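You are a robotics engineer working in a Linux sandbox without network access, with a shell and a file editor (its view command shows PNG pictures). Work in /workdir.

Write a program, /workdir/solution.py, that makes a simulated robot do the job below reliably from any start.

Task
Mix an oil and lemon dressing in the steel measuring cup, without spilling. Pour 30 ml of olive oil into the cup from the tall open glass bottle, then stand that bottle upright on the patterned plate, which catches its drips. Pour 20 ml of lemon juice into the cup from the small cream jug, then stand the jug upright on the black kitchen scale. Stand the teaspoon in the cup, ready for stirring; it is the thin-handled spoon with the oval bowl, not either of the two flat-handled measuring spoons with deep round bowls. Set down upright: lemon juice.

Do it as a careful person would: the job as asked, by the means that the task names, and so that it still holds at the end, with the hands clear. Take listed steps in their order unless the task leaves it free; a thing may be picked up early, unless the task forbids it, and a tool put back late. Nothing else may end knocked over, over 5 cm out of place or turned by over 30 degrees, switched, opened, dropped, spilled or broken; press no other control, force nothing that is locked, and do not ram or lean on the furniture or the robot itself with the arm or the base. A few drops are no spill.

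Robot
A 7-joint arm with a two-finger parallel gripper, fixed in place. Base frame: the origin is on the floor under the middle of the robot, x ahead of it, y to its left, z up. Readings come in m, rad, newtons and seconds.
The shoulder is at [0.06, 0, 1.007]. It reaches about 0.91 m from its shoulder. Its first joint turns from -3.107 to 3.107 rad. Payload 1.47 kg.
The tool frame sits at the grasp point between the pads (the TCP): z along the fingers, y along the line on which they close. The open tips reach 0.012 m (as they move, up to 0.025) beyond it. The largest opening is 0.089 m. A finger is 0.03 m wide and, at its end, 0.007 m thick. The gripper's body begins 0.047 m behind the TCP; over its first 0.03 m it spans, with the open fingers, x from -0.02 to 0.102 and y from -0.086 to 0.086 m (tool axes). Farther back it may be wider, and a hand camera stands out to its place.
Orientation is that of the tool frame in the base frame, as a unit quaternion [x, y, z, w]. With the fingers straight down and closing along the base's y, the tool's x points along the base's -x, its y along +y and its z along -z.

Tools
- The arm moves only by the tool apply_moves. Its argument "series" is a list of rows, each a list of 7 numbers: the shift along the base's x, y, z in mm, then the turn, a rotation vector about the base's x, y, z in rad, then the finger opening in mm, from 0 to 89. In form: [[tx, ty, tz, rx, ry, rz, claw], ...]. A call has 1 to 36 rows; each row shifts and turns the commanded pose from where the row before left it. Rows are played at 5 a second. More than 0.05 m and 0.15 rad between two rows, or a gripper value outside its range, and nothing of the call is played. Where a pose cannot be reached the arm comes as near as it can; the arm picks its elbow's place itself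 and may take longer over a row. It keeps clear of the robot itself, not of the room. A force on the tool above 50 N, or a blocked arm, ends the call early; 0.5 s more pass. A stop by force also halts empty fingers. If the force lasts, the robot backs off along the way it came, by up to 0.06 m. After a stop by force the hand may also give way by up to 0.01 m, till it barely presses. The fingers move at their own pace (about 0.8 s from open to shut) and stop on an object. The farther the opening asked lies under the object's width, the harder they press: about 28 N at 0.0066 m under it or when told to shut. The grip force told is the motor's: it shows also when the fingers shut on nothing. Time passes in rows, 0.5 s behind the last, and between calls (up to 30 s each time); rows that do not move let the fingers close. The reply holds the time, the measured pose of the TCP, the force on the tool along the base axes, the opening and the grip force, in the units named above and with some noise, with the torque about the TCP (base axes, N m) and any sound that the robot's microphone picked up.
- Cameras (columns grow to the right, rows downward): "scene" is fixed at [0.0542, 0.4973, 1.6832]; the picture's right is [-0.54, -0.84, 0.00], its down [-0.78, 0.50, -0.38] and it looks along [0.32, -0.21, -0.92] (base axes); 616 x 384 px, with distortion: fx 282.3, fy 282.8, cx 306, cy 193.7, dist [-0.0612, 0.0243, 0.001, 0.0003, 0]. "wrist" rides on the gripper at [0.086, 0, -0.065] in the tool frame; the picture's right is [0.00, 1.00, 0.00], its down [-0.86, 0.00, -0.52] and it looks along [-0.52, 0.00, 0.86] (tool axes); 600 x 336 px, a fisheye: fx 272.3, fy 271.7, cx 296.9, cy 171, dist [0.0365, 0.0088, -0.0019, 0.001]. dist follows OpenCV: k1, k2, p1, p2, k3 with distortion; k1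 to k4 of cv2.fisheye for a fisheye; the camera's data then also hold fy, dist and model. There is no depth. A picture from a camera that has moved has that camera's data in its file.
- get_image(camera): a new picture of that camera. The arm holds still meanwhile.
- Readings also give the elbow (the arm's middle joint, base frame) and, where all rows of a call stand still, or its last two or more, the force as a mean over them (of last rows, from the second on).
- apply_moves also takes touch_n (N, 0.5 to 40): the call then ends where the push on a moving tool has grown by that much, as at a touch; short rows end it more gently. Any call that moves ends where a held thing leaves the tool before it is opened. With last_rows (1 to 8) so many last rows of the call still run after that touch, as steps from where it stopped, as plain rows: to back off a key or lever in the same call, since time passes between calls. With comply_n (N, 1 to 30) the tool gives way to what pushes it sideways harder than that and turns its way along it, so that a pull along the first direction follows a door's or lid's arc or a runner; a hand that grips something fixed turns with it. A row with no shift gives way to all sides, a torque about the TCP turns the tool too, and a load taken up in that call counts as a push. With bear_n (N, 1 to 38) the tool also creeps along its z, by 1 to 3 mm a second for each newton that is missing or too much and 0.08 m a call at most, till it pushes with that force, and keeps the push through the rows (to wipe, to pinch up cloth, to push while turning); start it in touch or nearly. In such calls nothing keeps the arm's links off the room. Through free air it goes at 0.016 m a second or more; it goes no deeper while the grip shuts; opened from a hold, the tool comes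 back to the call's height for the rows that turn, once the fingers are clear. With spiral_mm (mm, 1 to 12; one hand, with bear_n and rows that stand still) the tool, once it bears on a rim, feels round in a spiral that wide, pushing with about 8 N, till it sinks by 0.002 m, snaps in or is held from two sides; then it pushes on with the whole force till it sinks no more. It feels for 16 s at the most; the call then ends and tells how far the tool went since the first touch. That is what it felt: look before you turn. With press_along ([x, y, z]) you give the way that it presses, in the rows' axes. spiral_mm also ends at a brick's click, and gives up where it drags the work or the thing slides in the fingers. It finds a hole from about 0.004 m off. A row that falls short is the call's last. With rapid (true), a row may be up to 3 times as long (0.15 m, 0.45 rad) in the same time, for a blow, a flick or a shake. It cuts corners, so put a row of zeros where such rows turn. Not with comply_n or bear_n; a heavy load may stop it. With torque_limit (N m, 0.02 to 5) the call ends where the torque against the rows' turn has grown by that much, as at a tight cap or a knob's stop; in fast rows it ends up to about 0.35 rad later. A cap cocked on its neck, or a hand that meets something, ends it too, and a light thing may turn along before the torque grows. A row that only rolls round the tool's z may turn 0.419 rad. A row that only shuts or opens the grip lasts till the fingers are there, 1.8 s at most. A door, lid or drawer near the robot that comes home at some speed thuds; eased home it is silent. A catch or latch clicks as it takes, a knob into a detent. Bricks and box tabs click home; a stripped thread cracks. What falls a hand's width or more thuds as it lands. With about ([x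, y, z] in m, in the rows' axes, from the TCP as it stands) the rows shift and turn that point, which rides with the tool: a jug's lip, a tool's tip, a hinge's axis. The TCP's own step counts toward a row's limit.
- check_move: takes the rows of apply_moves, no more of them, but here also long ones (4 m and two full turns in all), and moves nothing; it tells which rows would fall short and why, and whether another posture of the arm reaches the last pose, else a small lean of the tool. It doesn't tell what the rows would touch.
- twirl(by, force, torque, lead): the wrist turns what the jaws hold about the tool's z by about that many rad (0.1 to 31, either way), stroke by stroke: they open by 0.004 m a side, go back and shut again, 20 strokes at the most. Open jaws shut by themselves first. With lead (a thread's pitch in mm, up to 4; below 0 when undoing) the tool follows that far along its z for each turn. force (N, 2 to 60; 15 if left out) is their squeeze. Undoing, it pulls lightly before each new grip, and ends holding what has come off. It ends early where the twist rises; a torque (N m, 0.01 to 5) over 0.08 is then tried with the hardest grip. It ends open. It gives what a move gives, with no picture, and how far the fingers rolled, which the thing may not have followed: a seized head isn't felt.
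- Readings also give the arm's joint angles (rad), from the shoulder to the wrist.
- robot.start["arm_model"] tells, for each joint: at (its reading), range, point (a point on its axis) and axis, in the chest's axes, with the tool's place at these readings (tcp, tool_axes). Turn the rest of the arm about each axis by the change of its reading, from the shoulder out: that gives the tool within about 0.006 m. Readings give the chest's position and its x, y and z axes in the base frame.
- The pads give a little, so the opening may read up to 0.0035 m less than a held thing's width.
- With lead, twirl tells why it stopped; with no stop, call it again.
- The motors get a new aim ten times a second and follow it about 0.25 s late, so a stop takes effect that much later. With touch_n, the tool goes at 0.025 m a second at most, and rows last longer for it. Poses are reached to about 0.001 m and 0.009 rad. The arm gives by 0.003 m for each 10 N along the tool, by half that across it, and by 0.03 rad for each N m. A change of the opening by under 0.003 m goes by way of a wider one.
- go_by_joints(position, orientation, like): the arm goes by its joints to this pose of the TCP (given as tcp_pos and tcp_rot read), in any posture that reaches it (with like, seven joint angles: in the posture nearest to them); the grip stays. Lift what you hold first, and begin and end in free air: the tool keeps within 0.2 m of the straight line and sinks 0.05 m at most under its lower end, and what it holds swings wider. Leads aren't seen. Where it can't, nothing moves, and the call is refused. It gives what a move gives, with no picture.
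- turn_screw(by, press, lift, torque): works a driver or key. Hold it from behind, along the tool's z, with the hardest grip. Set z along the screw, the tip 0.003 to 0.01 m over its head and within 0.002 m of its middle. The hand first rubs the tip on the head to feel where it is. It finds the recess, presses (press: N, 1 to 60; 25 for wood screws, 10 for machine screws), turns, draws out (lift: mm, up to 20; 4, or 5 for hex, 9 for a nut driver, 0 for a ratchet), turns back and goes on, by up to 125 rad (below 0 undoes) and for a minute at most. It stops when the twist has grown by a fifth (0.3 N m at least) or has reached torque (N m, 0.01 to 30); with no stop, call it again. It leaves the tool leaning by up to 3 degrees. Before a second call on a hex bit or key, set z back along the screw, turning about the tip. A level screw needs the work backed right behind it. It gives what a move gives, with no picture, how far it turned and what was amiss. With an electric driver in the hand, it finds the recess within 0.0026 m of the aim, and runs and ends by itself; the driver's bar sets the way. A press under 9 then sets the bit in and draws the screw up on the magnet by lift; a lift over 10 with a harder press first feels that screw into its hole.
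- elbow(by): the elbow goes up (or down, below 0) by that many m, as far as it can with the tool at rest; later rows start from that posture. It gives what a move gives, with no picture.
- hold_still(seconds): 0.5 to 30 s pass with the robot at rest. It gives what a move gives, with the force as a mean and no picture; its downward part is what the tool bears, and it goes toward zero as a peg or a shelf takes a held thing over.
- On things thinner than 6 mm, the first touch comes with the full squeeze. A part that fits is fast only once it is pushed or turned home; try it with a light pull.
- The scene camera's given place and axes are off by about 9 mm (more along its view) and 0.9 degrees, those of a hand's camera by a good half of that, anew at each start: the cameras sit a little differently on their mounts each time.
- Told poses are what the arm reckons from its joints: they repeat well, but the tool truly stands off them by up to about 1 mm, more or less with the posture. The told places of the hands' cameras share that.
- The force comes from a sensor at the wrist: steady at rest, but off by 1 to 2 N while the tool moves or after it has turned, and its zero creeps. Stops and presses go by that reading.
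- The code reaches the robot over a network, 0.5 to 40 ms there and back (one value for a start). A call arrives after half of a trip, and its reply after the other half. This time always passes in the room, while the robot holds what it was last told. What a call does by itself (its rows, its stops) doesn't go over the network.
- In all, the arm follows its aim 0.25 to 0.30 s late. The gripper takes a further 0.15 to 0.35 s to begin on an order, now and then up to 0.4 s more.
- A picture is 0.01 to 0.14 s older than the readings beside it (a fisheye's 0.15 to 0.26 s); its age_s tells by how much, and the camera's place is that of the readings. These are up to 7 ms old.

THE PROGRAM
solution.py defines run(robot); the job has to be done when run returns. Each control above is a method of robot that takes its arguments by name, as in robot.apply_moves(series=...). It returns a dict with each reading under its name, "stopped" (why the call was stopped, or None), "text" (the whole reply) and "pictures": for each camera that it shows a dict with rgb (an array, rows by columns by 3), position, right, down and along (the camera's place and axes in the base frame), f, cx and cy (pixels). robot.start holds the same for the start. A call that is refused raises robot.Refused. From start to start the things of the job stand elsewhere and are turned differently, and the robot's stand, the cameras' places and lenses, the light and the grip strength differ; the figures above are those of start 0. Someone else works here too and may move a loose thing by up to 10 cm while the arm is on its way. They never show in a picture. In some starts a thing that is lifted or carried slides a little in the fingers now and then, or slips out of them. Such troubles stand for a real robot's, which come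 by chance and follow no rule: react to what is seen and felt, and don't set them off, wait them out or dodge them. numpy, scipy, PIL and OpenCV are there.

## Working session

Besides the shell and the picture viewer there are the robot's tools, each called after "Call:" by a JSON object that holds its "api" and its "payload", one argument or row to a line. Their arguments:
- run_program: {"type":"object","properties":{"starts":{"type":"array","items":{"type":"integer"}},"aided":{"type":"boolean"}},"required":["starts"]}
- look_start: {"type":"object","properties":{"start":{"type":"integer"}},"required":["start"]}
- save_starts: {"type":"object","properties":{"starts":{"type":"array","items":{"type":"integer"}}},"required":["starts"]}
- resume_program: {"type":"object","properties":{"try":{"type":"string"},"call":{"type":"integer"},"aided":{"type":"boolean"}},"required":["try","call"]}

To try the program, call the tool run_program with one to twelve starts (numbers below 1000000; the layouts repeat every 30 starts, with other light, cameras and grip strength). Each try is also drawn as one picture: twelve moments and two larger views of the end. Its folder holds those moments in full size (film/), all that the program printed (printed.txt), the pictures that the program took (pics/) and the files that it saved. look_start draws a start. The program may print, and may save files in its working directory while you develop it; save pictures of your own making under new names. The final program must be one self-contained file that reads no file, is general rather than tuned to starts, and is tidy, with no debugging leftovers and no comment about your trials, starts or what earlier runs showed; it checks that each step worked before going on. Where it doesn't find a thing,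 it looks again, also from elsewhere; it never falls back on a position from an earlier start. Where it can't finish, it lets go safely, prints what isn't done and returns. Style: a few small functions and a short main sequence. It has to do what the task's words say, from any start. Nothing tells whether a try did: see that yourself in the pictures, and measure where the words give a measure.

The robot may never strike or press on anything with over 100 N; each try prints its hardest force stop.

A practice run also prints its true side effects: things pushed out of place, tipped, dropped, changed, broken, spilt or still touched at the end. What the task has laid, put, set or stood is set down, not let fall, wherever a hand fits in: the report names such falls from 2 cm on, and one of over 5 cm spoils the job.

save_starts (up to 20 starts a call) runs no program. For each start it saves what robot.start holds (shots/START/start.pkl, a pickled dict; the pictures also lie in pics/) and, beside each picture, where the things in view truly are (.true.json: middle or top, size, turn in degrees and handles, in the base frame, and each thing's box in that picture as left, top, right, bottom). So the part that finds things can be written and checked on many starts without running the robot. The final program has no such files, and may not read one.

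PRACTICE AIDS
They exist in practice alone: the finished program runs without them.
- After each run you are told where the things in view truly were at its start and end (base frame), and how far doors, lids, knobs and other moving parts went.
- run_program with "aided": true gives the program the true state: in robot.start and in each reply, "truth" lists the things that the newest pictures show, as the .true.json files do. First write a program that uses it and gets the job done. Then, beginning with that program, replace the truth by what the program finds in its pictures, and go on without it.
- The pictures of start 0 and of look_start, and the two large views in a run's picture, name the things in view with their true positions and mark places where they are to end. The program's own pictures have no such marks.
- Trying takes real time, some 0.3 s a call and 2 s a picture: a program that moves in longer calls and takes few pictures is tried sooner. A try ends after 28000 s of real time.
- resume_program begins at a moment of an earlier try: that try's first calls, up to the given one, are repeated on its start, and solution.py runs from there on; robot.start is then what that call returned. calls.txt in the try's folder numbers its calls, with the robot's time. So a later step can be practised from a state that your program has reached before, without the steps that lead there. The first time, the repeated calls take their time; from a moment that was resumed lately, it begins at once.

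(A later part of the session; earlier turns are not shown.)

```bash
cd /workdir && cat src/a_geom.py src/b_see.py
```

```text
"""Mix an oil and lemon dressing in the steel measuring cup.

Things are found by fitting their outlines to the pictures.  Each handling (grasp, carry, pour, set
down) is chosen from many sampled routes, played through on a model of the arm.  The liquids are dosed
in small pours, with the level in the cup measured after each.  Lengths are in m, angles in rad.
"""
import time
from dataclasses import dataclass

import cv2
import numpy as np
from numpy.linalg import inv, norm
from scipy import interpolate, ndimage
from scipy.spatial.transform import Rotation

X, Y, Z = np.eye(3)
DEG = np.pi / 180
COUNTER = 0.9
RNG = np.random.default_rng(0)
uniform = RNG.uniform


class Trouble(Exception):
    """A step could not be done."""


class NoWay(Trouble):
    def __str__(self):
        return "the arm has no clear way"


# ---------------------------------------------------------------- poses (4 x 4, singly or in batches)

def shift(*xyz):
    v = np.stack(np.broadcast_arrays(*xyz), -1) if len(xyz) == 3 else np.asarray(xyz[0], float)
    pose = np.tile(np.eye(4), v.shape[:-1] + (1, 1))
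    pose[..., :3, 3] = v
    return pose


def turn(axis, angle=1.0):
    v = np.asarray(axis) * np.asarray(angle, float)[..., None]
    pose = np.tile(np.eye(4), v.shape[:-1] + (1, 1))
    pose[..., :3, :3] = Rotation.from_rotvec(v.reshape(-1, 3)).as_matrix().reshape(v.shape + (3,))
    return pose


def place_of(pose):
    return pose[..., :3, 3]


def carried(pose, points):
    """Points given in the frame of a pose, in the base frame."""
    return points @ np.swapaxes(pose[..., :3, :3], -1, -2) + place_of(pose)[..., None, :]


def carried_balls(pose, balls):
    """The same for balls, which are rows of x, y, z and radius."""
    centres = carried(pose, balls[:, :3])
    return np.concatenate([centres, np.broadcast_to(balls[:, 3:], centres.shape[:-1] + (1,))], -1)


def gap(a, b):
    """Shift and rotation vector that lead from pose a to pose b."""
    rot = b[..., :3, :3] @ np.swapaxes(a[..., :3, :3], -1, -2)
    rotvec = Rotation.from_matrix(rot.reshape(-1, 3, 3)).as_rotvec().reshape(rot.shape[:-1])
    return place_of(b) - place_of(a), rotvec


def moved(pose, step, rotvec):
    out = turn(rotvec) @ pose
    out[..., :3, 3] = place_of(pose) + step
    return out


def heading(direction):
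    return np.arctan2(direction[..., 1], direction[..., 0])


def wrapped(angle):
    return (angle + np.pi) % (2 * np.pi) - np.pi


def pointing(azimuth, pitch):
    """The tool pointing along an azimuth, pitch below level, with its camera on top."""
    return turn(Z, azimuth) @ turn(Y, np.pi / 2 + pitch) @ turn(Z, np.pi)


# ---------------------------------------------------------------- pictures, and outlines fitted to them

CAMERA = shift(0.0864, 0, -0.0642) @ turn(Y, -31.1 * DEG) @ turn(Z, np.pi / 2)
BLURS = np.array([0.4, 1, 2, 3.5, 6])
UPRIGHT = [0.0025, 0.0025, 0, 0, 0, 0.05]       # how far a first guess at a standing thing may be off


class Picture:
    """A picture of the wrist camera with its geometry, and the directions of its edges as doubled complex
    angles.  What the balls (x, y, z, radius) hide is left out."""

    def __init__(self, data, correction=np.eye(4), balls=()):
        self.data, self.told = data, shift(data["position"])
        self.told[:3, :3] = np.transpose([data["right"], data["down"], data["along"]])
        self.tool = self.told @ inv(CAMERA)
        self.axes, self.position = (self.told @ correction)[:3, :3], place_of(self.told @ correction)
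        self.colour = np.log(cv2.GaussianBlur(data["rgb"].astype(np.float32), (0, 0), 0.7) + 12)
        rows, columns = np.indices(self.colour.shape[:2])
        pixels = columns + 1j * rows
        self.shown = np.abs(pixels - data["cx"] - 1j * data["cy"]) < 1.12 * data["f"]
        for *centre, radius in balls:
            size = 1.1 * data["f"] * np.arcsin(min(1, radius / norm(centre - self.position)))
            self.shown &= np.abs(pixels - self.pixel(np.array(centre))) > size
        slope = (cv2.Scharr(self.colour, -1, 1, 0) + 1j * cv2.Scharr(self.colour, -1, 0, 1)) / 32
        energy = (np.abs(slope) ** 2).sum(2)
        edges = self.shown * (slope ** 2).sum(2) / (energy + 12 * np.median(energy))
        self.edges = [ndimage.gaussian_filter(edges, blur) for blur in BLURS]

    def pixel(self, points):
        """Where points appear, as column + 1j * row."""
        x, y, z = np.moveaxis((points - self.position) @ self.axes, -1, 0)
        k, off = self.data["dist"], np.sqrt(x * x + y * y) + 1e-9
        t = np.arctan2(off, z)
        t2 = np.minimum(t * t, 2)
        scale = t / off * (1 + t2 * (k[0] + t2 * (k[1] + t2 * (k[2] + t2 * k[3]))))
        return self.data["cx"] + self.data["f"] * scale * x + 1j * (self.data["cy"] + self.data["fy"] * scale * y)

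    @staticmethod
    def sample(layer, pixel, order=1):
        return ndimage.map_coordinates(layer, [pixel.imag, pixel.real], order=order)


def spaced(line, spacing):
    """Evenly spaced rows along a line of rows (x, y, z, radius) given in mm, and its direction at each."""
    line = np.array(line, float) / 1000
    ends = np.r_[0, np.cumsum(norm(np.diff(line[:, :3], axis=0), axis=1))]
    curve, along = interpolate.PchipInterpolator(ends, line), np.arange(spacing / 2, ends[-1], spacing)
    return curve(along), curve(along, 1)[:, :3]


def ring(radius, height, thick=0.0, spout=0.0, wide=1.0):
    """A level ring, perhaps drawn out along x to a spout that takes that much of it to either side."""
    angle = np.linspace(-np.pi, np.pi, 73)
    out = np.maximum(0, 1 - np.hypot(angle, 0.1) / wide)
    radius = radius + spout * (out / out.max()) ** 2
    return np.c_[radius * np.cos(angle), radius * np.sin(angle), np.full(73, height), np.full(73, thick)]


def mirrored(line):
    return [line, np.array(line) * (1, -1, 1, 1)]


class Shape:
    """The outline of a thing, in mm: rods along lines, the profile (radius, height) of a round body, and
    lines beside it that are bare of edges.  A search first tries its core, in so many turns, every slack m."""

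    def __init__(self, lines, profile=None, bare=(), spacing=0.002, slack=0.005, core=None, turns=1):
        parts = [spaced(line, spacing) for line in [*lines, *bare]]
        self.rods, self.directions = (np.vstack(part) for part in zip(*parts))
        self.signs = np.concatenate([np.full(len(rods), 1 if k < len(lines) else -1) for k, (rods, _) in enumerate(parts)])
        self.profile, self.slack, self.core, self.turns = np.zeros((3, 0)), slack, core or self, turns
        self.middle = self.rods[:, :3].mean(0)
        if profile:
            radius, height = np.array(profile).T / 1000
            curve, height = interpolate.PchipInterpolator(height, radius), np.linspace(height[0], height[-1], 2000)
            length = height + 0.03 * np.cumsum(np.abs(np.gradient(np.arctan(curve(height, 1)))))
            height = np.interp(np.arange(length[0], length[-1], spacing), length, height)
            self.profile = np.array([height, curve(height), curve(height, 1)])
            self.middle = Z * height.mean()

    def edges(self, poses, eye, every):
        """The outline's points and directions as seen from the eye, and how each of them counts."""
        rods, back = self.rods[::every], poses[:, :3, :3].swapaxes(1, 2)
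        points, directions = carried(poses, rods[:, :3]), self.directions[::every] @ back
        side = np.cross(directions, points - eye)
        points += side * (rods[:, 3] * (-1) ** np.arange(len(rods)) / norm(side, axis=2))[..., None]
        parts = [(points, directions, np.broadcast_to(self.signs[::every], points.shape[:2]))]
        height, radius, slope = self.profile[:, ::every]
        x, y, z = np.einsum("nji,ni->jn", back, eye - place_of(poses))[..., None]
        cosine = (radius + slope * (z - height)) / (np.hypot(x, y) + 1e-9)
        for side in (-1, 1):
            angle = np.arctan2(y, x) + side * np.arccos(np.clip(cosine, -1, 1))
            out = np.stack([np.cos(angle), np.sin(angle), 0 * angle], -1)
            points = carried(poses, out * radius[:, None] + Z * height[:, None])
            parts.append((points, np.cross((out - Z * slope[:, None]) @ back, points - eye), np.abs(cosine) < 1))
        return (np.concatenate(part, 1) for part in zip(*parts))

    def match(self, pictures, poses, slack=0.0, every=1):
        """How well the pictures' edges follow the outline in each pose, give or take the slack: from 0 (by
        chance) to 1."""
        total, count = np.zeros((2, len(poses)))
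        for picture in pictures:
            rays = carried(poses, self.middle[None])[:, 0] - picture.position
            distance = norm(rays, axis=1)
            ahead = np.flatnonzero(rays @ picture.axes[:, 2] > 0.35 * distance)
            for part in np.split(ahead, range(2000, len(ahead), 2000)) if len(ahead) else ():
                points, directions, shows = self.edges(poses[part], picture.position, every)
                pixel = picture.pixel(points)
                way = picture.pixel(points + 1e-4 * directions) - pixel
                blur = np.abs(BLURS - slack * picture.data["f"] / np.median(distance[ahead])).argmin()
                found = picture.sample(picture.edges[blur], pixel, int(blur < 2))
                total[part] -= np.where(shows < 0, np.abs(found), shows * (found * way.conj() / (way + 1e-12)).real).sum(1)
                count[part] += ((shows > 0) & picture.sample(picture.shown, pixel, 0)).sum(1)
        return total / np.maximum(count, 0.7 * ((self.signs > 0).sum() + self.profile.shape[1]) / every * len(pictures) ** 0.45)

    def settle(self, pictures, pose, spread, frame=None, rounds=12):
        """The best matching pose near the given one, and its match.  spread: how far it may be off along
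        x, y and z and in its turns about them, in the given frame or else its own."""
        mean, scatter, weights = np.zeros(6), np.diag(spread), np.linspace(2, 0, 12) / 12
        frame = pose if frame is None else frame
        for left in np.linspace(1, 0, rounds):
            change = mean + RNG.normal(0, 1, (200, len(scatter))) @ scatter
            poses = frame @ turn(change[:, 3:]) @ shift(change[:, :3]) @ inv(frame) @ pose
            match = self.match(pictures, poses, 0.6 * max(spread[:3]) * left ** 3, 3 if left > 0.3 else 1)
            best = change[np.argsort(0.002 * ((change / np.maximum(spread, 1e-9)) ** 2).sum(1) - match)[:12]]
            mean, scatter = weights @ best, (best - mean) * np.sqrt(weights)[:, None]
        return poses[match.argmax()], match.max()

    def pick(self, pictures, poses, slack, spread, middle=np.eye(4)):
        """The best matching pose near any of the given ones, and its match.  It turns about the middle."""
        best = poses[np.argsort(-self.match(pictures, poses, slack, 2))[:4]]
        return max((self.settle(pictures, pose, spread, pose @ middle, 9) for pose in best), key=lambda fit: fit[1])

    def search(self, pictures, origin, low, high, avoid=()):
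        """The best matching upright pose, and its match.  It lies between two corners (x, y) in the
        frame of the origin, and outside the circles (x, y, radius) to avoid."""
        def best(shape, poses, count, slack, by_turn=1):
            poses = poses[np.argsort(-shape.match(pictures, poses, slack, 5))]
            cells = np.c_[place_of(poses) / (2 * self.slack), by_turn * 2 * heading(poses[:, :3, 0])].round()
            return poses[np.sort(np.unique(cells, axis=0, return_index=True)[1])[:count]]

        slack = min(self.slack, np.sqrt(np.prod(np.subtract(high, low)) / 8000))
        x, y, spin = np.mgrid[low[0]:high[0]:slack, low[1]:high[1]:slack, :self.turns].reshape(3, -1)
        poses = origin @ shift(x, y, 0) @ turn(Z, (spin + uniform(0, 1, len(x))) * np.pi / self.turns)
        for x, y, radius in avoid:
            poses = poses[norm(place_of(poses)[:, :2] - (x, y), axis=1) > radius]
        poses = best(self.core, poses, 150, slack, 0)[:, None] @ turn(Z, np.arange(0, 360, 5) * DEG)
        for count, slack in ((100, slack), (25, 0.5 * slack)):
            jitter = RNG.normal(0, 0.7, (50, 3)) * (slack, slack, 15 * slack)
            poses = best(self, poses.reshape(-1, 4, 4), count, slack)[:, None] @ shift(jitter * (1, 1, 0)) @ turn(Z, jitter[:, 2])
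        poses = [self.settle(pictures, pose, UPRIGHT, rounds=8)[0] for pose in best(self, poses.reshape(-1, 4, 4), 6, slack / 2)]
        pose = max(poses, key=lambda pose: self.trust(pictures, pose) + self.match(pictures, pose[None])[0])
        pose, _ = self.pick(pictures, pose @ turn(Z, np.arange(0, 360, 12) * DEG), 0.001, UPRIGHT)
        return pose, self.trust(pictures, pose)

    def trust(self, pictures, pose):
        """The mean match of an upright pose in the three pictures that show most of it, which need not
        quite agree on its place."""
        def hidden(picture):
            pixel = picture.pixel(carried(pose, self.rods[:, :3]))
            return norm(place_of(pose) - picture.position) - picture.sample(picture.shown, pixel, 0).mean()

        return np.mean([self.settle([picture], pose, UPRIGHT, rounds=7)[1] for picture in sorted(pictures, key=hidden)[:3]])


FINGERS = Shape(mirrored([(15, 52.9, -26, 0), (15, 52.9, -5, 0)]) + mirrored([(15, 52, -3, 0), (15, 52, 12.1, 0)])
                + mirrored([(15, 52, 12.1, 0), (15, 46, 12.1, 0)]) + mirrored([(13, 44.5, 11.8, 0), (-13.9, 44.5, 11.8, 0)])
                + mirrored([(-13.9, 44.5, 11.8, 0), (-13.9, 44.5, -20, 0)]), spacing=0.001)


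def mounting(pictures):
    """How the wrist camera stands off its told pose, by where the open fingers appear in its pictures."""
    picture, tool = pictures[0], pictures[0].tool
    picture.edges = [np.mean(layers, 0) for layers in zip(*(each.edges for each in pictures))]
    poses = tool @ shift(RNG.normal(0, 0.006, (5000, 3)))
    seen, _ = FINGERS.settle([picture], poses[FINGERS.match([picture], poses, 0.001, 3).argmax()], [0.002] * 6, rounds=18)
    return inv(picture.told) @ tool @ inv(seen) @ picture.told
```

```bash
cd /workdir && cat src/b_things.py src/c_plan.py
```

```text
def rod(radius, *points):
    """A line through points (x, z)."""
    return [(x, 0, z, radius) for x, z in points]


def frame(left, right, half, height):
    """The four sides of a level oblong."""
    return [[(x, -half, height, 0), (x, half, height, 0)] for x in (left, right)] + mirrored([(left, half, height, 0), (right, half, height, 0)])


SPOON_HANDLE = [(-23, 0, 12.5, 2.3), (-44, 0, 11, 1.8), (-79, 0, 6.9, 3.2), (-115, 0, 3.2, 4.2)]
SHAPES = dict(      # in the order in which they are looked for
    scale=Shape(frame(-108.8, 108.8, 84, 16) + frame(-97.8, -72.9, 30.3, 18), spacing=0.005, slack=0.012, turns=8),
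    bowl=Shape([ring(116.3, 91.8)], spacing=0.006, slack=0.008),
    plate=Shape([ring(114.6, 20.3), ring(79.4, 14.8), ring(64.9, 4.5)], spacing=0.006, slack=0.008),
    jug=Shape([ring(29.4, 98.5, 1.1, 7.5, 0.76), rod(5.7, (-32, 84), (-50, 86), (-64, 79), (-71.6, 65), (-66, 48), (-53, 33), (-40, 26))],
              [(28.8, 0), (31.1, 8), (34.8, 20), (37.6, 35), (35, 52), (32.2, 66), (30.4, 80)]),
    cup=Shape([ring(42.4, 64.4, 0.75, 5.6, 0.6), rod(1.15, (-43, 60), (-58, 59.4), (-65.4, 54), (-71, 35))], [(23.7, 0), (25.7, 2), (34.6, 31), (40.7, 60)]),
    salt=Shape([ring(42.4, 45, 1.8)], [(40, 0), (43, 4), (43.3, 40)]),
    bottle=Shape([ring(12.6, 245.7, 1), ring(11.4, 267.6), rod(28.3, (0, 15), (0, 120))],
                 [(27, 0), (31.2, 5), (31.2, 166), (29, 175), (24, 185), (18.8, 195), (13.6, 205), (12.5, 215), (12.5, 240)], spacing=0.003),
    spoon=Shape([ring(14, 7.4) * (1.6, 1, 1, 1), SPOON_HANDLE],
                bare=[[(45, 0, 0, 2), (28, 0, 0, 2)], [(-25, 0, 0, 13), (-110, 0, 0, 14)], [(20, 0, 0, 23), (-20, 0, 0, 23)]],
                spacing=0.001, slack=0.004, core=Shape([ring(17, 7)], spacing=0.0012)))
CLOSE_UPS = dict(   # what shows of a thing in the hand, or right before it
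    bottle=Shape([ring(12.9, 245.7, 1.4)], [(31.1, 110), (31.1, 166), (30.7, 170), (29.2, 175), (24, 185), (18.65, 195), (13.75, 205),
                                            (12.6, 210), (12.1, 220), (12.1, 240)], spacing=0.0012),
    jug=Shape([ring(30.35, 100.1, 0, 8.2, 0.7), rod(6.4, (-40, 88), (-50, 87.3), (-60.8, 81.6), (-70.3, 68.9), (-69.6, 56))], spacing=0.001),
    cup=Shape([ring(42.4, 64, 1.0, 5.6, 0.6)], spacing=0.0005),
    spoon=Shape([SPOON_HANDLE], spacing=0.0007))


def aiming(pictures, poses):
    """The turn of the wrist camera about the fingertips that makes all pictures agree on where these things are."""
    tips, rows = np.array([0, 0.035, 0.1]), [np.eye(3, 4 + 2 * len(poses)) * 0.05]
    for k, (name, pose) in enumerate(poses.items()):
        for picture in pictures:
            seen, match = SHAPES[name].settle([picture], pose, [0.004, 0.004, 0, 0, 0, 0.015], rounds=9)
            ray = place_of(seen) - picture.position
            moves = np.cross(picture.axes.T, ray - picture.axes @ tips)
            moves -= ray * moves[:, 2:] / ray[2]
            row = np.c_[-moves[:, :2].T, np.eye(2, 2 * len(poses), 2 * k), place_of(seen)[:2] - place_of(pose)[:2]]
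            rows.append(row * (match > 0.35) * (ray[2] / norm(ray)) ** 2)
    rows = np.vstack(rows)
    return shift(tips) @ turn(np.linalg.lstsq(rows[:, :-1], rows[:, -1], rcond=None)[0][:3]) @ shift(-tips)


# ---------------------------------------------------------------- a model of the arm, and routes tried on it

SHOULDER = np.array([0.06, 0.0, 1.007])
MAST = (-0.11, 0.175, 0.035, 1.5)            # obstacles are upright cylinders: x, y, radius, top
HEAD = np.array([-0.08, 0.18, 1.55, 0.12])
OPEN = 0.089
PALM = [(0, y, -0.07, 0.025) for y in (-0.03, 0, 0.03)] + [(0, y, -0.11, 0.036) for y in (-0.017, 0.017)] + [
    (0.089, 0, -0.086, 0.021), (0.055, 0, -0.115, 0.015), (-0.042, 0, -0.104, 0.025), (0, 0, -0.165, 0.045),
    (0, 0, -0.21, 0.043), (0, 0, -0.255, 0.043)]


def hand_balls(opening):
    """Balls (x, y, z, radius) that cover the hand, in the tool frame."""
    y, tip = opening / 2, 0.025 - 1.6 * opening ** 2
    finger = [(x, y + 0.005, tip - back, 0.009) for x in (-0.008, 0.008) for back in (0.008, 0.03)]
    finger += [(0, 0.04 + 0.75 * y, -0.045 - 0.6 * y, 0.013), (0, 0.02 + 0.85 * y, -0.045, 0.013)]
    return np.array(PALM + finger + [(x, -y, z, r) for x, y, z, r in finger])


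def clear_of(balls, obstacles):
    """The least distance from the balls of each candidate to the obstacles.  One that hangs overhead has
    minus the height of its bottom for a top."""
    x, y, radius, top = np.array(obstacles).T
    side = np.hypot(balls[..., :1] - x, balls[..., 1:2] - y) - radius
    above = np.sign(top) * balls[..., 2:3] - top
    distance = np.where((side > 0) & (above > 0), np.hypot(side, above), np.maximum(side, above))
    return (distance.min(-1) - balls[..., 3]).min(-1)


def apart(a, b):
    """The least distance between two sets of balls, for each candidate."""
    return (norm(a[:, :, None, :3] - b[:, None, :, :3], axis=3) - a[:, :, None, 3] - b[:, None, :, 3]).min((1, 2))


class ArmModel:
    """Kinematics and clearances for batches of joint angles."""

    def __init__(self, start):
        told, chest = start["arm_model"], np.array(start["chest position"])
        self.at, (self.low, self.high) = np.array(told["at"]), np.array(told["range"]).T
        self.low[3] = 0.53      # the elbow is never quite stretched
        self.points = np.vstack([told["point"], told["tcp"]]) + chest
        self.axes = np.array(told["axis"]) / norm(told["axis"], axis=1, keepdims=True)
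        self.cross = np.cross(np.eye(3), self.axes[:, None])
        self.tool = Rotation.from_matrix(np.transpose(told["tool_axes"])).as_matrix()

    def forward(self, q):
        """The tool's pose, and the joints' places and axes."""
        a = (q - self.at)[..., None, None]
        turns = np.eye(3) + np.sin(a) * self.cross + (1 - np.cos(a)) * (self.cross @ self.cross)
        points, axes, rot = np.empty((len(q), 8, 3)), np.empty((len(q), 7, 3)), np.eye(3)
        points[:, 0] = self.points[0]
        for i in range(7):
            rot = rot @ turns[:, i]
            axes[:, i] = rot @ self.axes[i]
            points[:, i + 1] = points[:, i] + rot @ (self.points[i + 1] - self.points[i])
        pose = shift(points[:, 7])
        pose[:, :3, :3] = rot @ self.tool
        return pose, points[:, :7], axes

    def reach(self, q, goal, rounds, damping=1e-4):
        """The joints nearest to q that reach the goals, as the robot picks them, and what is left over."""
        for done in range(rounds + 1):
            pose, points, axes = self.forward(q)
            error = np.hstack(gap(pose, goal))
            if done == rounds:
                return q, np.abs(error).max(1)
            jac = np.concatenate([np.cross(axes, place_of(pose)[:, None] - points), axes], 2)
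            step = (jac @ np.linalg.solve(jac.swapaxes(1, 2) @ jac + damping * np.eye(6), error[..., None]))[..., 0]
            q = np.clip(q + step / np.maximum(1, 2 * np.abs(step).max(1, keepdims=True)), self.low, self.high)

    def freedom(self, q):
        return np.minimum(q - self.low, self.high - q).min(1)

    def balls(self, q, opening):
        """Balls that cover the upper arm (3), the forearm (4), the wrist (3) and the hand."""
        pose, points, axes = self.forward(q)
        upper = [points[:, 2] - axes[:, 2] * back for back in (0.2, 0.1, 0)]
        fore = [points[:, 3] - axes[:, 3] * 0.03] + [points[:, 4] - axes[:, 4] * back for back in (0.3, 0.23, 0.16)]
        wrist = [points[:, 4] - axes[:, 4] * 0.09 - axes[:, 5] * 0.04, points[:, 4] - axes[:, 5] * 0.045, points[:, 4]]
        radii = np.tile([0.06, 0.06, 0.06, 0.085, 0.06, 0.055, 0.05, 0.05, 0.052, 0.052], (len(q), 1))
        return np.hstack([np.dstack([np.stack(upper + fore + wrist, 1), radii]), carried_balls(pose, hand_balls(opening))])

    def clearance(self, q, obstacles, opening=OPEN, touching=()):
        """The room left to the obstacles and the robot itself.  The hand may meet the things in touching,
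        which the rest of the arm has to keep off."""
        balls = self.balls(q, opening)
        return np.min([clear_of(balls, [MAST, *obstacles]), clear_of(balls[:, :10], [MAST, *touching]),
                       clear_of(balls[:, 5:], [(*SHOULDER[:2], 0.075, 1.075)]), apart(balls, HEAD[None, None]),
                       apart(balls[:, 7:], balls[:, :3]), apart(balls[:, 10:], balls[:, 3:7]) + 0.01], 0)


class Routes:
    """Candidate routes of the hand, extended leg by leg; those that the arm can't follow drop out.
    Whatever array is set as an attribute holds one row for each candidate."""

    def __init__(self, model, q, **choices):
        self.model = model
        self.first = self.q = q
        self.pose = model.forward(q)[0]
        self.freedom, self.cost = np.ones(len(q)), np.zeros(len(q))
        vars(self).update(choices)

    @classmethod
    def anywhere(cls, model, poses, **choices):
        """Routes that begin at the poses, in whatever posture."""
        seeds = uniform(0.7 * model.low, 0.7 * model.high, (len(poses), 7))
        seeds[:, 0] = heading(place_of(poses) - SHOULDER) + RNG.normal(0, 0.8, len(poses))
        seeds[:, 1:3] *= 0.5
        q, error = model.reach(seeds, poses, 25, 1e-3)
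        routes = cls(model, q, **choices)
        routes.pose = poses
        routes.keep((error < 1e-3) & (model.freedom(q) > 0.15))
        return routes

    def __len__(self):
        return len(self.q)

    def keep(self, which):
        vars(self).update({name: rows[which] for name, rows in vars(self).items() if isinstance(rows, np.ndarray)})
        if not len(self):
            raise NoWay

    def score(self):
        return np.minimum(self.freedom / 0.4, 1) - self.cost

    def branch(self, count):
        """Copy the candidates, the better ones more often, to try different next legs on them."""
        weight = np.exp(2.5 * (self.score() - self.score().max()))
        self.keep(RNG.choice(len(self), count, p=weight / weight.sum()))
        return count

    def follow(self, name, poses, obstacles, load=None, least=0.008, **hand):
        """Add a leg through the poses.  load: balls of a held thing, whose frame the tool has at self.grip."""
        setattr(self, name, np.stack([np.broadcast_to(pose, self.pose.shape) for pose in poses], 1))
        self.room = np.full(len(self), 0.03)
        for k in range(len(poses)):
            step, rotvec = gap(self.pose, getattr(self, name)[:, k])
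            parts = int(max(norm(step, axis=1).max() / 0.03, norm(rotvec, axis=1).max() / 0.15)) + 1
            self.step, self.rotvec = step / parts, rotvec / parts
            for _ in range(parts):
                self.pose = moved(self.pose, self.step, self.rotvec)
                q, error = self.model.reach(self.q, self.pose, 2)
                swing, self.q = np.abs(q - self.q).max(1), q
                allowed = 0.02 + 2.5 * norm(self.rotvec, axis=1) + 10 * norm(self.step, axis=1)
                room = self.model.clearance(q, obstacles, **hand)
                if load is not None:
                    balls = carried_balls(self.pose @ inv(self.grip), load)
                    room = np.minimum(room, clear_of(balls, [MAST, (*SHOULDER[:2], 0.12, 1.4), *obstacles]))
                self.room, self.freedom = np.minimum(self.room, room), np.minimum(self.freedom, self.model.freedom(q))
                self.cost = self.cost + 0.04 * swing
                self.keep((error < 2e-3) & (swing < allowed) & (room > least) & (self.freedom > 0.08))
        self.cost = self.cost + 20 * (0.03 - self.room)

    def carry(self, name, goals, obstacles, load, **hand):
        """Add a leg that takes an upright held thing to the goals, turning it either way round."""
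        begin, count = self.pose @ inv(self.grip), len(self)
        spin = wrapped(heading(goals[:, :3, 0]) - heading(begin[:, :3, 0]))
        spin -= 2 * np.pi * np.sign(spin) * (np.abs(spin) > uniform(1.5, 4, count))
        middle = (place_of(begin) + place_of(goals)) / 2
        middle[:, 2] = np.maximum(begin[:, 2, 3], goals[:, 2, 3]) + uniform(0, 0.1, count)
        middle[:, :2] += (middle - SHOULDER)[:, :2] * uniform(-0.15, 0.35, (count, 1))
        via = shift(middle) @ turn(Z, heading(begin[:, :3, 0]) + spin / 2)
        self.follow(name, [via @ self.grip, goals @ self.grip], obstacles, load, **hand)

    def best(self, count=1):
        self.keep(np.argsort(-self.score())[:count])
        return self


def joint_line(a, b, step):
    return np.linspace(a, b, int(np.abs(b - a).max() / step) + 2)


def joint_way(model, start, goal, obstacles):
    """Joint angles to pass through on a clear way from start to goal."""
    need = min(0.05, model.clearance(np.array([start, goal]), obstacles).min() - 0.004)

    def free(a, b):
        return model.clearance(joint_line(a, b, 0.05), obstacles).min() >= need

    if free(start, goal):
        return [goal]
    trees = [[start]], [[goal]]
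    for attempt in range(1500):
        near = start + (goal - start) * uniform() + RNG.normal(0, 0.25 + attempt / 400, 7)
        via = np.clip(near, model.low + 0.1, model.high - 0.1)
        joined = []
        for tree in trees:
            way = min(tree, key=lambda way: norm(way[-1] - via) + 0.5 * len(way))
            if free(way[-1], via):
                tree.append(way + [via])
                joined.append(way)
        if len(joined) == 2:
            return joined[0][1:] + [via] + joined[1][::-1]
    raise NoWay
```

```bash
cd /workdir && cat src/d_arm.py src/e_kitchen.py
```

```text
# ---------------------------------------------------------------- the arm itself

class Arm:
    """Moves the robot and keeps the pose and the opening that it was last told."""

    def __init__(self, robot):
        self.robot, self.reading, self.model = robot, robot.start, ArmModel(robot.start)
        self.pose, self.opening = self.measured(), OPEN

    def measured(self):
        return shift(self.reading["tcp_pos"]) @ turn(Rotation.from_quat(self.reading["tcp_rot"]).as_rotvec())

    def joints(self):
        return np.array(self.reading["joint angles"])

    def play(self, poses, **options):
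        """Send one row for each pose.  Tells why the robot stopped early, if it did."""
        for k in range(0, len(poses), 36):
            rows = []
            for pose in poses[k:k + 36]:
                step, rotvec = gap(self.pose, pose)
                rows.append([*(1000 * step).tolist(), *rotvec.tolist(), 1000 * float(self.opening)])
                self.pose = pose
            self.reading = self.robot.apply_moves(series=rows, **options)
            step, rotvec = gap(self.pose, self.measured())
            if self.reading["stopped"] or norm(step) > 0.012 or norm(rotvec) > 0.08:
                self.pose = self.measured()
                return self.reading["stopped"] or "fell short"
        return None

    def glide(self, poses, speed=0.12, **options):
        """Go through the poses, easing in and out so that nothing sloshes."""
        corners = np.array([self.pose, *poses])
        step, rotvec = gap(corners[:-1], corners[1:])
        length = np.maximum(norm(step, axis=1), 0.25 * norm(rotvec, axis=1)) + 1e-9
        ends = np.r_[0, np.cumsum(length)]
        count = np.arange(int(ends[-1] / (0.2 * speed) + 2 * min(1, ends[-1] / 0.03)) + 1)
        pace = np.minimum(np.minimum(count, count[::-1]) + 1, 3)
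        along = np.cumsum(pace) / pace.sum() * ends[-1]
        leg = np.clip(np.searchsorted(ends, along) - 1, 0, len(length) - 1)
        part = ((along - ends[leg]) / length[leg])[:, None]
        return self.play(moved(corners[leg], step[leg] * part, rotvec[leg] * part), **options)

    def go(self, poses, speed=0.12, **options):
        stop = self.glide(poses, speed, **options)
        if stop:
            raise Trouble("the arm stopped: " + stop)

    def width(self):
        return self.reading["gripper_width"]

    def shoot(self):
        """What the wrist camera shows once the hand has come to rest."""
        time.sleep(0.4)
        self.reading = {**self.reading, **self.robot.get_image(camera="wrist")}
        return self.reading["pictures"]["wrist"]

    def open_to(self, opening):
        self.opening = opening
        self.play([self.pose] * 3)

    def assume(self, q):
        """Go straight to a posture.  Tells why the robot did not get there, if it didn't."""
        pose = self.model.forward(q[None])[0][0]
        try:
            self.reading = self.robot.go_by_joints(position=place_of(pose).tolist(), like=q.tolist(),
                                                   orientation=Rotation.from_matrix(pose[:3, :3]).as_quat().tolist())
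        except self.robot.Refused as refusal:
            return str(refusal)
        self.pose = self.measured() if self.reading["stopped"] else pose
        return self.reading["stopped"]

    def swing(self, goal, obstacles):
        """Take the empty hand to a posture, or back off if something is in the way."""
        for via in joint_way(self.model, self.joints(), goal, obstacles):
            for q in joint_line(self.joints(), via, 0.8)[1:]:
                last = self.joints()
                stop = self.assume(q)
                if stop:
                    self.assume(last)
                    raise Trouble("the arm stopped: " + stop)


# ---------------------------------------------------------------- what stands where

LOW_THINGS = (0, 0, 2, COUNTER + 0.015)
ANYTHING = [(*place_of(shift(SHOULDER) @ turn(Z, a) @ shift(0.52, 0, 0))[:2], 0.3, 1.17) for a in np.arange(-100, 101, 20) * DEG]
WITHIN_REACH, BEFORE_THE_SCALE, NEARBY = ((-0.1, -1), (1.05, 1)), ((-0.7, -0.65), (0.05, 0.5)), ((-0.13, -0.13), (0.13, 0.13))
FOOTPRINTS = dict(      # upright cylinders: x and y in the thing's frame, radius, top
    bottle=[(0, 0, 0.033, 0.268)], cup=[(0, 0, 0.044, 0.065), (-0.056, 0, 0.013, 0.062)],
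    jug=[(0, 0, 0.04, 0.1), (-0.048, 0, 0.012, 0.092), (-0.066, 0, 0.012, 0.088)], plate=[(0, 0, 0.115, 0.021)],
    scale=[(x, y, 0.052, 0.02) for x in (-0.064, 0, 0.064) for y in (-0.04, 0.04)],
    spoon=[], salt=[(0, 0, 0.044, 0.046)], bowl=[(0, 0, 0.12, 0.095)])
FIXTURES = [            # in the frame of the scale, which faces away from the wall: cupboards, wall, things along it
    (19.84, 0, 20, -1.49), (20.16, 0, 20, 2), (0.17, -0.38, 0.1, 1.09), (0.2, -0.75, 0.27, 1.27), (0.2, 0.4, 0.2, 0.97)]
BALLS = dict(
    bottle=np.array([(0, 0, z, 0.034) for z in (0.025, 0.06, 0.095, 0.13, 0.165)] + [(0, 0, z, 0.015) for z in (0.21, 0.235, 0.257)]),
    jug=np.array([(0, 0, 0.036, 0.038), (0, 0, 0.072, 0.03), (0.028, 0, 0.094, 0.01), (-0.052, 0, 0.055, 0.028)]),
    spoon=np.array([(0.007, 0, 0.007, 0.016), (-0.028, 0, 0.01, 0.008), (-0.058, 0, 0.01, 0.006), (-0.108, 0, 0.004, 0.007)]))
WIDTHS = dict(bottle=0.063, jug=0.074, spoon=0.007)
PLAY = dict(            # how far a vessel can slide in the fingers, pivot between them and twist about its axis
    bottle=[(-0.075, -0.3, 0), (0.002, 0.3, 0)], jug=[(-0.016, -0.55, -0.1), (0.001, 0.55, 0.1)])
PINCH = dict(bottle=0, jug=-0.014)      # where the pads bear on it, counted from their middle
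WEDGE = dict(bottle=0, jug=24)          # how far its taper tilts it towards its lip for each m that they close


def overhead(azimuth, wrist=1.5):
    """A posture with the hand high over the counter, looking down."""
    return np.array([azimuth, -0.4, 0, 1.75, 0, wrist, 0])


def in_sight(cameras, points, balls):
    """For each pose of the wrist camera, whether all points are in its picture and none behind its balls."""
    rays = points - place_of(cameras)[:, None]
    far = norm(rays, axis=2, keepdims=True)
    _, down, along = np.moveaxis(rays / far @ cameras[:, :3, :3], -1, 0)
    framed = (along > 0.56) & (np.abs(down / np.sinc(np.arccos(along) / np.pi)) < 0.56)
    centres = balls[..., :3] - place_of(cameras)[:, None]
    depth = rays / far @ centres.swapaxes(1, 2)
    hidden = (depth > 0) & (depth < far) & ((centres ** 2).sum(2)[:, None] - depth ** 2 < balls[:, None, :, 3] ** 2)
    return framed.all(1) & ~hidden.any((1, 2))


class Kitchen:
    """Knows where the things stand and how the hand holds one, and looks to keep that true."""

    def __init__(self, robot):
        self.arm, self.mount = Arm(robot), None
        self.poses, self.fixtures, self.ruled_out = {}, [], {name: [] for name in SHAPES}
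        self.held, self.firm, self.slides = None, True, 0
        self.span = self.first_span = OPEN
        self.grip = self.first_grip = self.entry = np.eye(4)        # the tool's pose in the frame of the held thing

    def cylinders(self, name):
        pose = self.poses[name]
        return [(*place_of(pose @ shift(x, y, 0))[:2], radius, pose[2, 3] + top) for x, y, radius, top in FOOTPRINTS[name]]

    def obstacles(self, *but):
        return [LOW_THINGS, *self.fixtures] + [each for name in self.poses if name not in (self.held, *but) for each in self.cylinders(name)]

    def hand(self):
        """Balls that cover the fingers and what they hold, in the tool frame."""
        load = carried_balls(inv(self.grip), BALLS[self.held]) if self.held else np.zeros((0, 4))
        return np.vstack([hand_balls(self.arm.width())[len(PALM):], load])

    def held_pose(self):
        return self.arm.measured() @ inv(self.grip)

    def grips(self, name):
        return 0.2 * WIDTHS[name] < self.arm.width() < WIDTHS[name] + 0.007

    def from_the_side(self):
        return self.held and self.entry[2, 2] > -0.8

    def look(self):
        """A picture from where the hand is.  It also tells how the hand holds what it holds."""
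        data = self.arm.shoot()
        if self.held and not self.grips(self.held):
            name, self.held = self.held, None
            del self.poses[name]
            raise Trouble(f"the {name} slipped out of the fingers")
        if self.from_the_side():
            self.check_hold(Picture(data, self.mount))
        return Picture(data, self.mount, carried_balls(self.arm.pose, self.hand()))

    def note_hold(self, name):
        """Note how the fingers have closed on a thing."""
        self.held, self.firm, self.slides = name, True, 0
        self.span = self.first_span = self.arm.width()
        if self.from_the_side():
            picture, spread = Picture(self.arm.shoot(), self.mount), [0.0005, 0.001, 0.0005, 0.002, 0.002, 0.02 * (name == "jug")]
            poses = picture.tool @ inv(self.grip) @ shift(RNG.normal(0, (0.0005, 0.003, 0.0005), (500, 3)))
            self.grip = self.first_grip = inv(CLOSE_UPS[name].pick([picture], poses, 0.0005, spread)[0]) @ picture.tool

    def check_hold(self, picture):
        """Follow a vessel that slides or pivots in the fingers."""
        def pinch(grip):
            return shift(0, 0, grip[2, 3] + PINCH[name]) @ turn(Z, np.arctan(self.entry[1, 1] / self.entry[0, 1]))

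        def guesses(grip, span, part):
            slide, pivot, twist = part * uniform(*PLAY[name], (2500, 3)).T
            change = turn(X, pivot) @ turn(Y, WEDGE[name] * (span - self.arm.width())) @ turn(Z, twist) @ shift(0, 0, slide)
            return tool @ inv(grip) @ pinch(grip) @ change @ inv(pinch(grip))

        name, shape, tool = self.held, CLOSE_UPS[self.held], picture.tool
        poses = np.vstack([guesses(self.first_grip, self.first_span, 1), guesses(self.grip, self.span, 0.35)])
        pose, match = shape.pick([picture], poses, 0.0005, [0.0003, 0.0003, 0.001, 0.015, 0, 0.015 * (name == "jug")], pinch(self.grip))
        still = shape.settle([picture], tool @ inv(self.grip), [0.0003, 0.0003, 0.0003, 0, 0, 0], rounds=4)[1]
        if match > 0.3 and (match > 1.18 * still or self.has_shifted()):
            self.grip, self.span, self.slides = inv(pose) @ tool, self.arm.width(), self.slides + 1
        self.firm = max(match, still) > 0.3 and self.grip[2, 3] - self.first_grip[2, 3] < dict(bottle=0.035, jug=0.015)[name]

    def has_shifted(self):
        return abs(self.arm.width() - self.span) > 0.0003

    def need_firm_hold(self):
        if not self.firm:
            raise Trouble(f"the {self.held} has slid too far in the fingers")

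    def find(self, name, pictures, origin=None, area=NEARBY):
        """Search an area for a thing, near its last place unless told otherwise.  Tells whether it is there."""
        shape, last = SHAPES[name], self.poses[name] if origin is None else origin
        beside = [other for other, pose in self.poses.items() if other not in (name, self.held) and abs(pose[2, 3] - last[2, 3]) < 0.002]
        avoid = [(x, y, radius + 0.015) for other in beside for x, y, radius, _ in self.cylinders(other)]
        pose, match = shape.search(pictures, last, *area, avoid + self.ruled_out[name])
        least = 0.4 if name == "spoon" and len(pictures) == 1 else 0.28
        if origin is None:
            unmoved, _ = shape.settle(pictures, last, UPRIGHT)
            trust = shape.trust(pictures, unmoved)
            if trust > max(least, match * (0.88 if norm(gap(last, pose)[0]) < 0.05 else 0.65)):
                pose, match = unmoved, trust
        if match < least:
            return False
        spin = wrapped(heading(last[:3, 0]) - heading(pose[:3, 0]))
        self.poses[name] = pose @ turn(Z, dict(scale=np.pi * (abs(spin) > np.pi / 2), bottle=spin).get(name, 0))
        return True

    def locate(self, name):
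        """Look where a thing is now.  Tells how far that is from where it was taken to be."""
        before = self.poses[name]
        if not self.find(name, [self.look()]):
            raise Trouble(f"the {name} is not to be seen where it was")
        step, rotvec = gap(before, self.poses[name])
        return max(norm(step), 0.05 * norm(rotvec))

    def look_over(self, name, count=1500):
        """A picture of a thing from above, taken with the empty hand."""
        model, here, place = self.arm.model, self.arm.joints(), place_of(self.poses[name])
        cameras = pointing(uniform(-np.pi, np.pi, count), uniform(60, 90, count) * DEG) @ turn(Z, uniform(0, np.pi, count))
        poses = shift(place) @ cameras @ shift(0, 0, -uniform(0.3, 0.42, count)) @ inv(CAMERA)
        seeds = here + uniform(-0.3, 1.3, (count, 1)).clip(0, 1) * (overhead(heading(place - SHOULDER)) - here)
        q, error = model.reach(seeds, poses, 20, 1e-3)
        routes = Routes(model, q, cost=np.abs(norm(q - here, axis=1) - 0.5))
        routes.keep((error < 1e-3) & (model.freedom(q) > 0.15) & (model.clearance(q, self.obstacles()) > 0.05))
        self.arm.swing(routes.best().q[0], self.obstacles())
        return self.look()

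    def confirm(self, name):
        """Look at a thing from close above.  If it is not there, the next survey looks elsewhere."""
        if not any(self.find(name, [self.look_over(name)], self.poses[name]) for _ in range(2)):
            self.ruled_out[name] = self.ruled_out[name][-1:] + [(*place_of(self.poses[name])[:2], 0.07)]
            raise Trouble(f"the {name} is not where it seemed to be")
        self.ruled_out[name] = []

    def survey(self):
        """Look over the counter from above, each time from other places, and find everything on it."""
        arm, views, first = self.arm, [], self.mount is None
        aside = 0 if first else uniform(-10, 10)
        sweep = [overhead((azimuth + aside) * DEG, 1.5 if azimuth % 40 else 1.2) for azimuth in range(-80, 81, 20)]
        for joints in sweep if arm.joints()[0] < 0 else sweep[::-1]:
            arm.swing(joints, self.obstacles() + ([] if "bottle" in self.poses else ANYTHING))
            views.append((arm.shoot(), carried_balls(arm.pose, self.hand())))
        if first:
            self.mount = mounting([Picture(data) for data, _ in views])
        self.identify(views, first)
        self.fixtures = self.fixtures or [(*place_of(self.poses["scale"] @ shift(x, y, 0))[:2], *size) for x, y, *size in FIXTURES]

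    def identify(self, views, first):
        pictures = [Picture(data, self.mount, balls) for data, balls in views]
        for name in SHAPES:
            anywhere = (self.poses["scale"], BEFORE_THE_SCALE) if name != "scale" else (shift(0, 0, COUNTER), WITHIN_REACH)
            found = self.find(name, pictures, *(anywhere if name not in self.poses or self.ruled_out[name] else ()))
            if not found and name not in ("bowl", "salt", *self.poses):
                raise Trouble(f"the {name} is nowhere to be seen")
            if first and name == "plate":
                self.mount = self.mount @ aiming(pictures, self.poses)
                pictures = [Picture(data, self.mount, balls) for data, balls in views]
                self.poses = {name: SHAPES[name].settle(pictures, pose, UPRIGHT)[0] for name, pose in self.poses.items()}

    def routes(self, count=1):
        """Routes that begin where the arm is."""
        return Routes(self.arm.model, np.tile(self.arm.joints(), (count, 1)), grip=np.tile(self.grip, (count, 1, 1)),
                      entry=np.tile(self.entry, (count, 1, 1)))

    def viewpoints(self, name, circle, elevation, distance, tilt, lowest=0.008, count=40000):
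        """Routes to poses from which the camera sees a circle on a thing past the held one, which leans
        by tilt at the most and stays that much above the counter."""
        begin, target = self.arm.pose, place_of(self.poses[name]) + 0.03 * Z
        swing = heading(target - SHOULDER) - heading(place_of(begin) - SHOULDER)
        poses = turn(Z, RNG.normal(swing * uniform(0, 1, count), 0.6)) @ turn(RNG.normal(0, 0.4, (count, 3))) @ begin
        rays = (poses @ CAMERA @ turn(np.c_[uniform(-0.2, 0.45, count), uniform(-0.85, 0.85, count), np.zeros(count)]))[:, :3, 2]
        far, steep = uniform(*distance, count), np.arcsin(-rays[:, 2]) / DEG
        poses[:, :3, 3] += target - rays * far[:, None] - place_of(poses @ CAMERA)
        fit = ((poses @ inv(self.grip))[:, 2, 2] > np.cos(tilt * DEG)) & (steep > elevation[0]) & (steep < elevation[1])
        poses, far, balls = poses[fit], far[fit], carried_balls(poses[fit], self.hand())
        routes = self.routes(len(poses))
        step, rotvec = gap(begin, poses)
        bow = norm(step, axis=1, keepdims=True) * uniform(0, 0.8, (len(poses), 1))
        routes.via = moved(begin, step / 2 + bow * (place_of(begin) + step / 2 - SHOULDER), rotvec / 2)
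        routes.goal, routes.cost = poses, 1.3 * np.log(far) + bow[:, 0] + 0.5 * norm(np.hstack([step, rotvec]), axis=1)
        routes.keep(in_sight(poses @ CAMERA, carried(self.poses[name], circle[::6, :3] / 1000), balls) & (clear_of(balls, [LOW_THINGS]) > lowest))
        routes.best(700)
        routes.follow("look", [routes.via, routes.goal], self.obstacles(), BALLS[self.held], opening=self.arm.width())
        return routes
```

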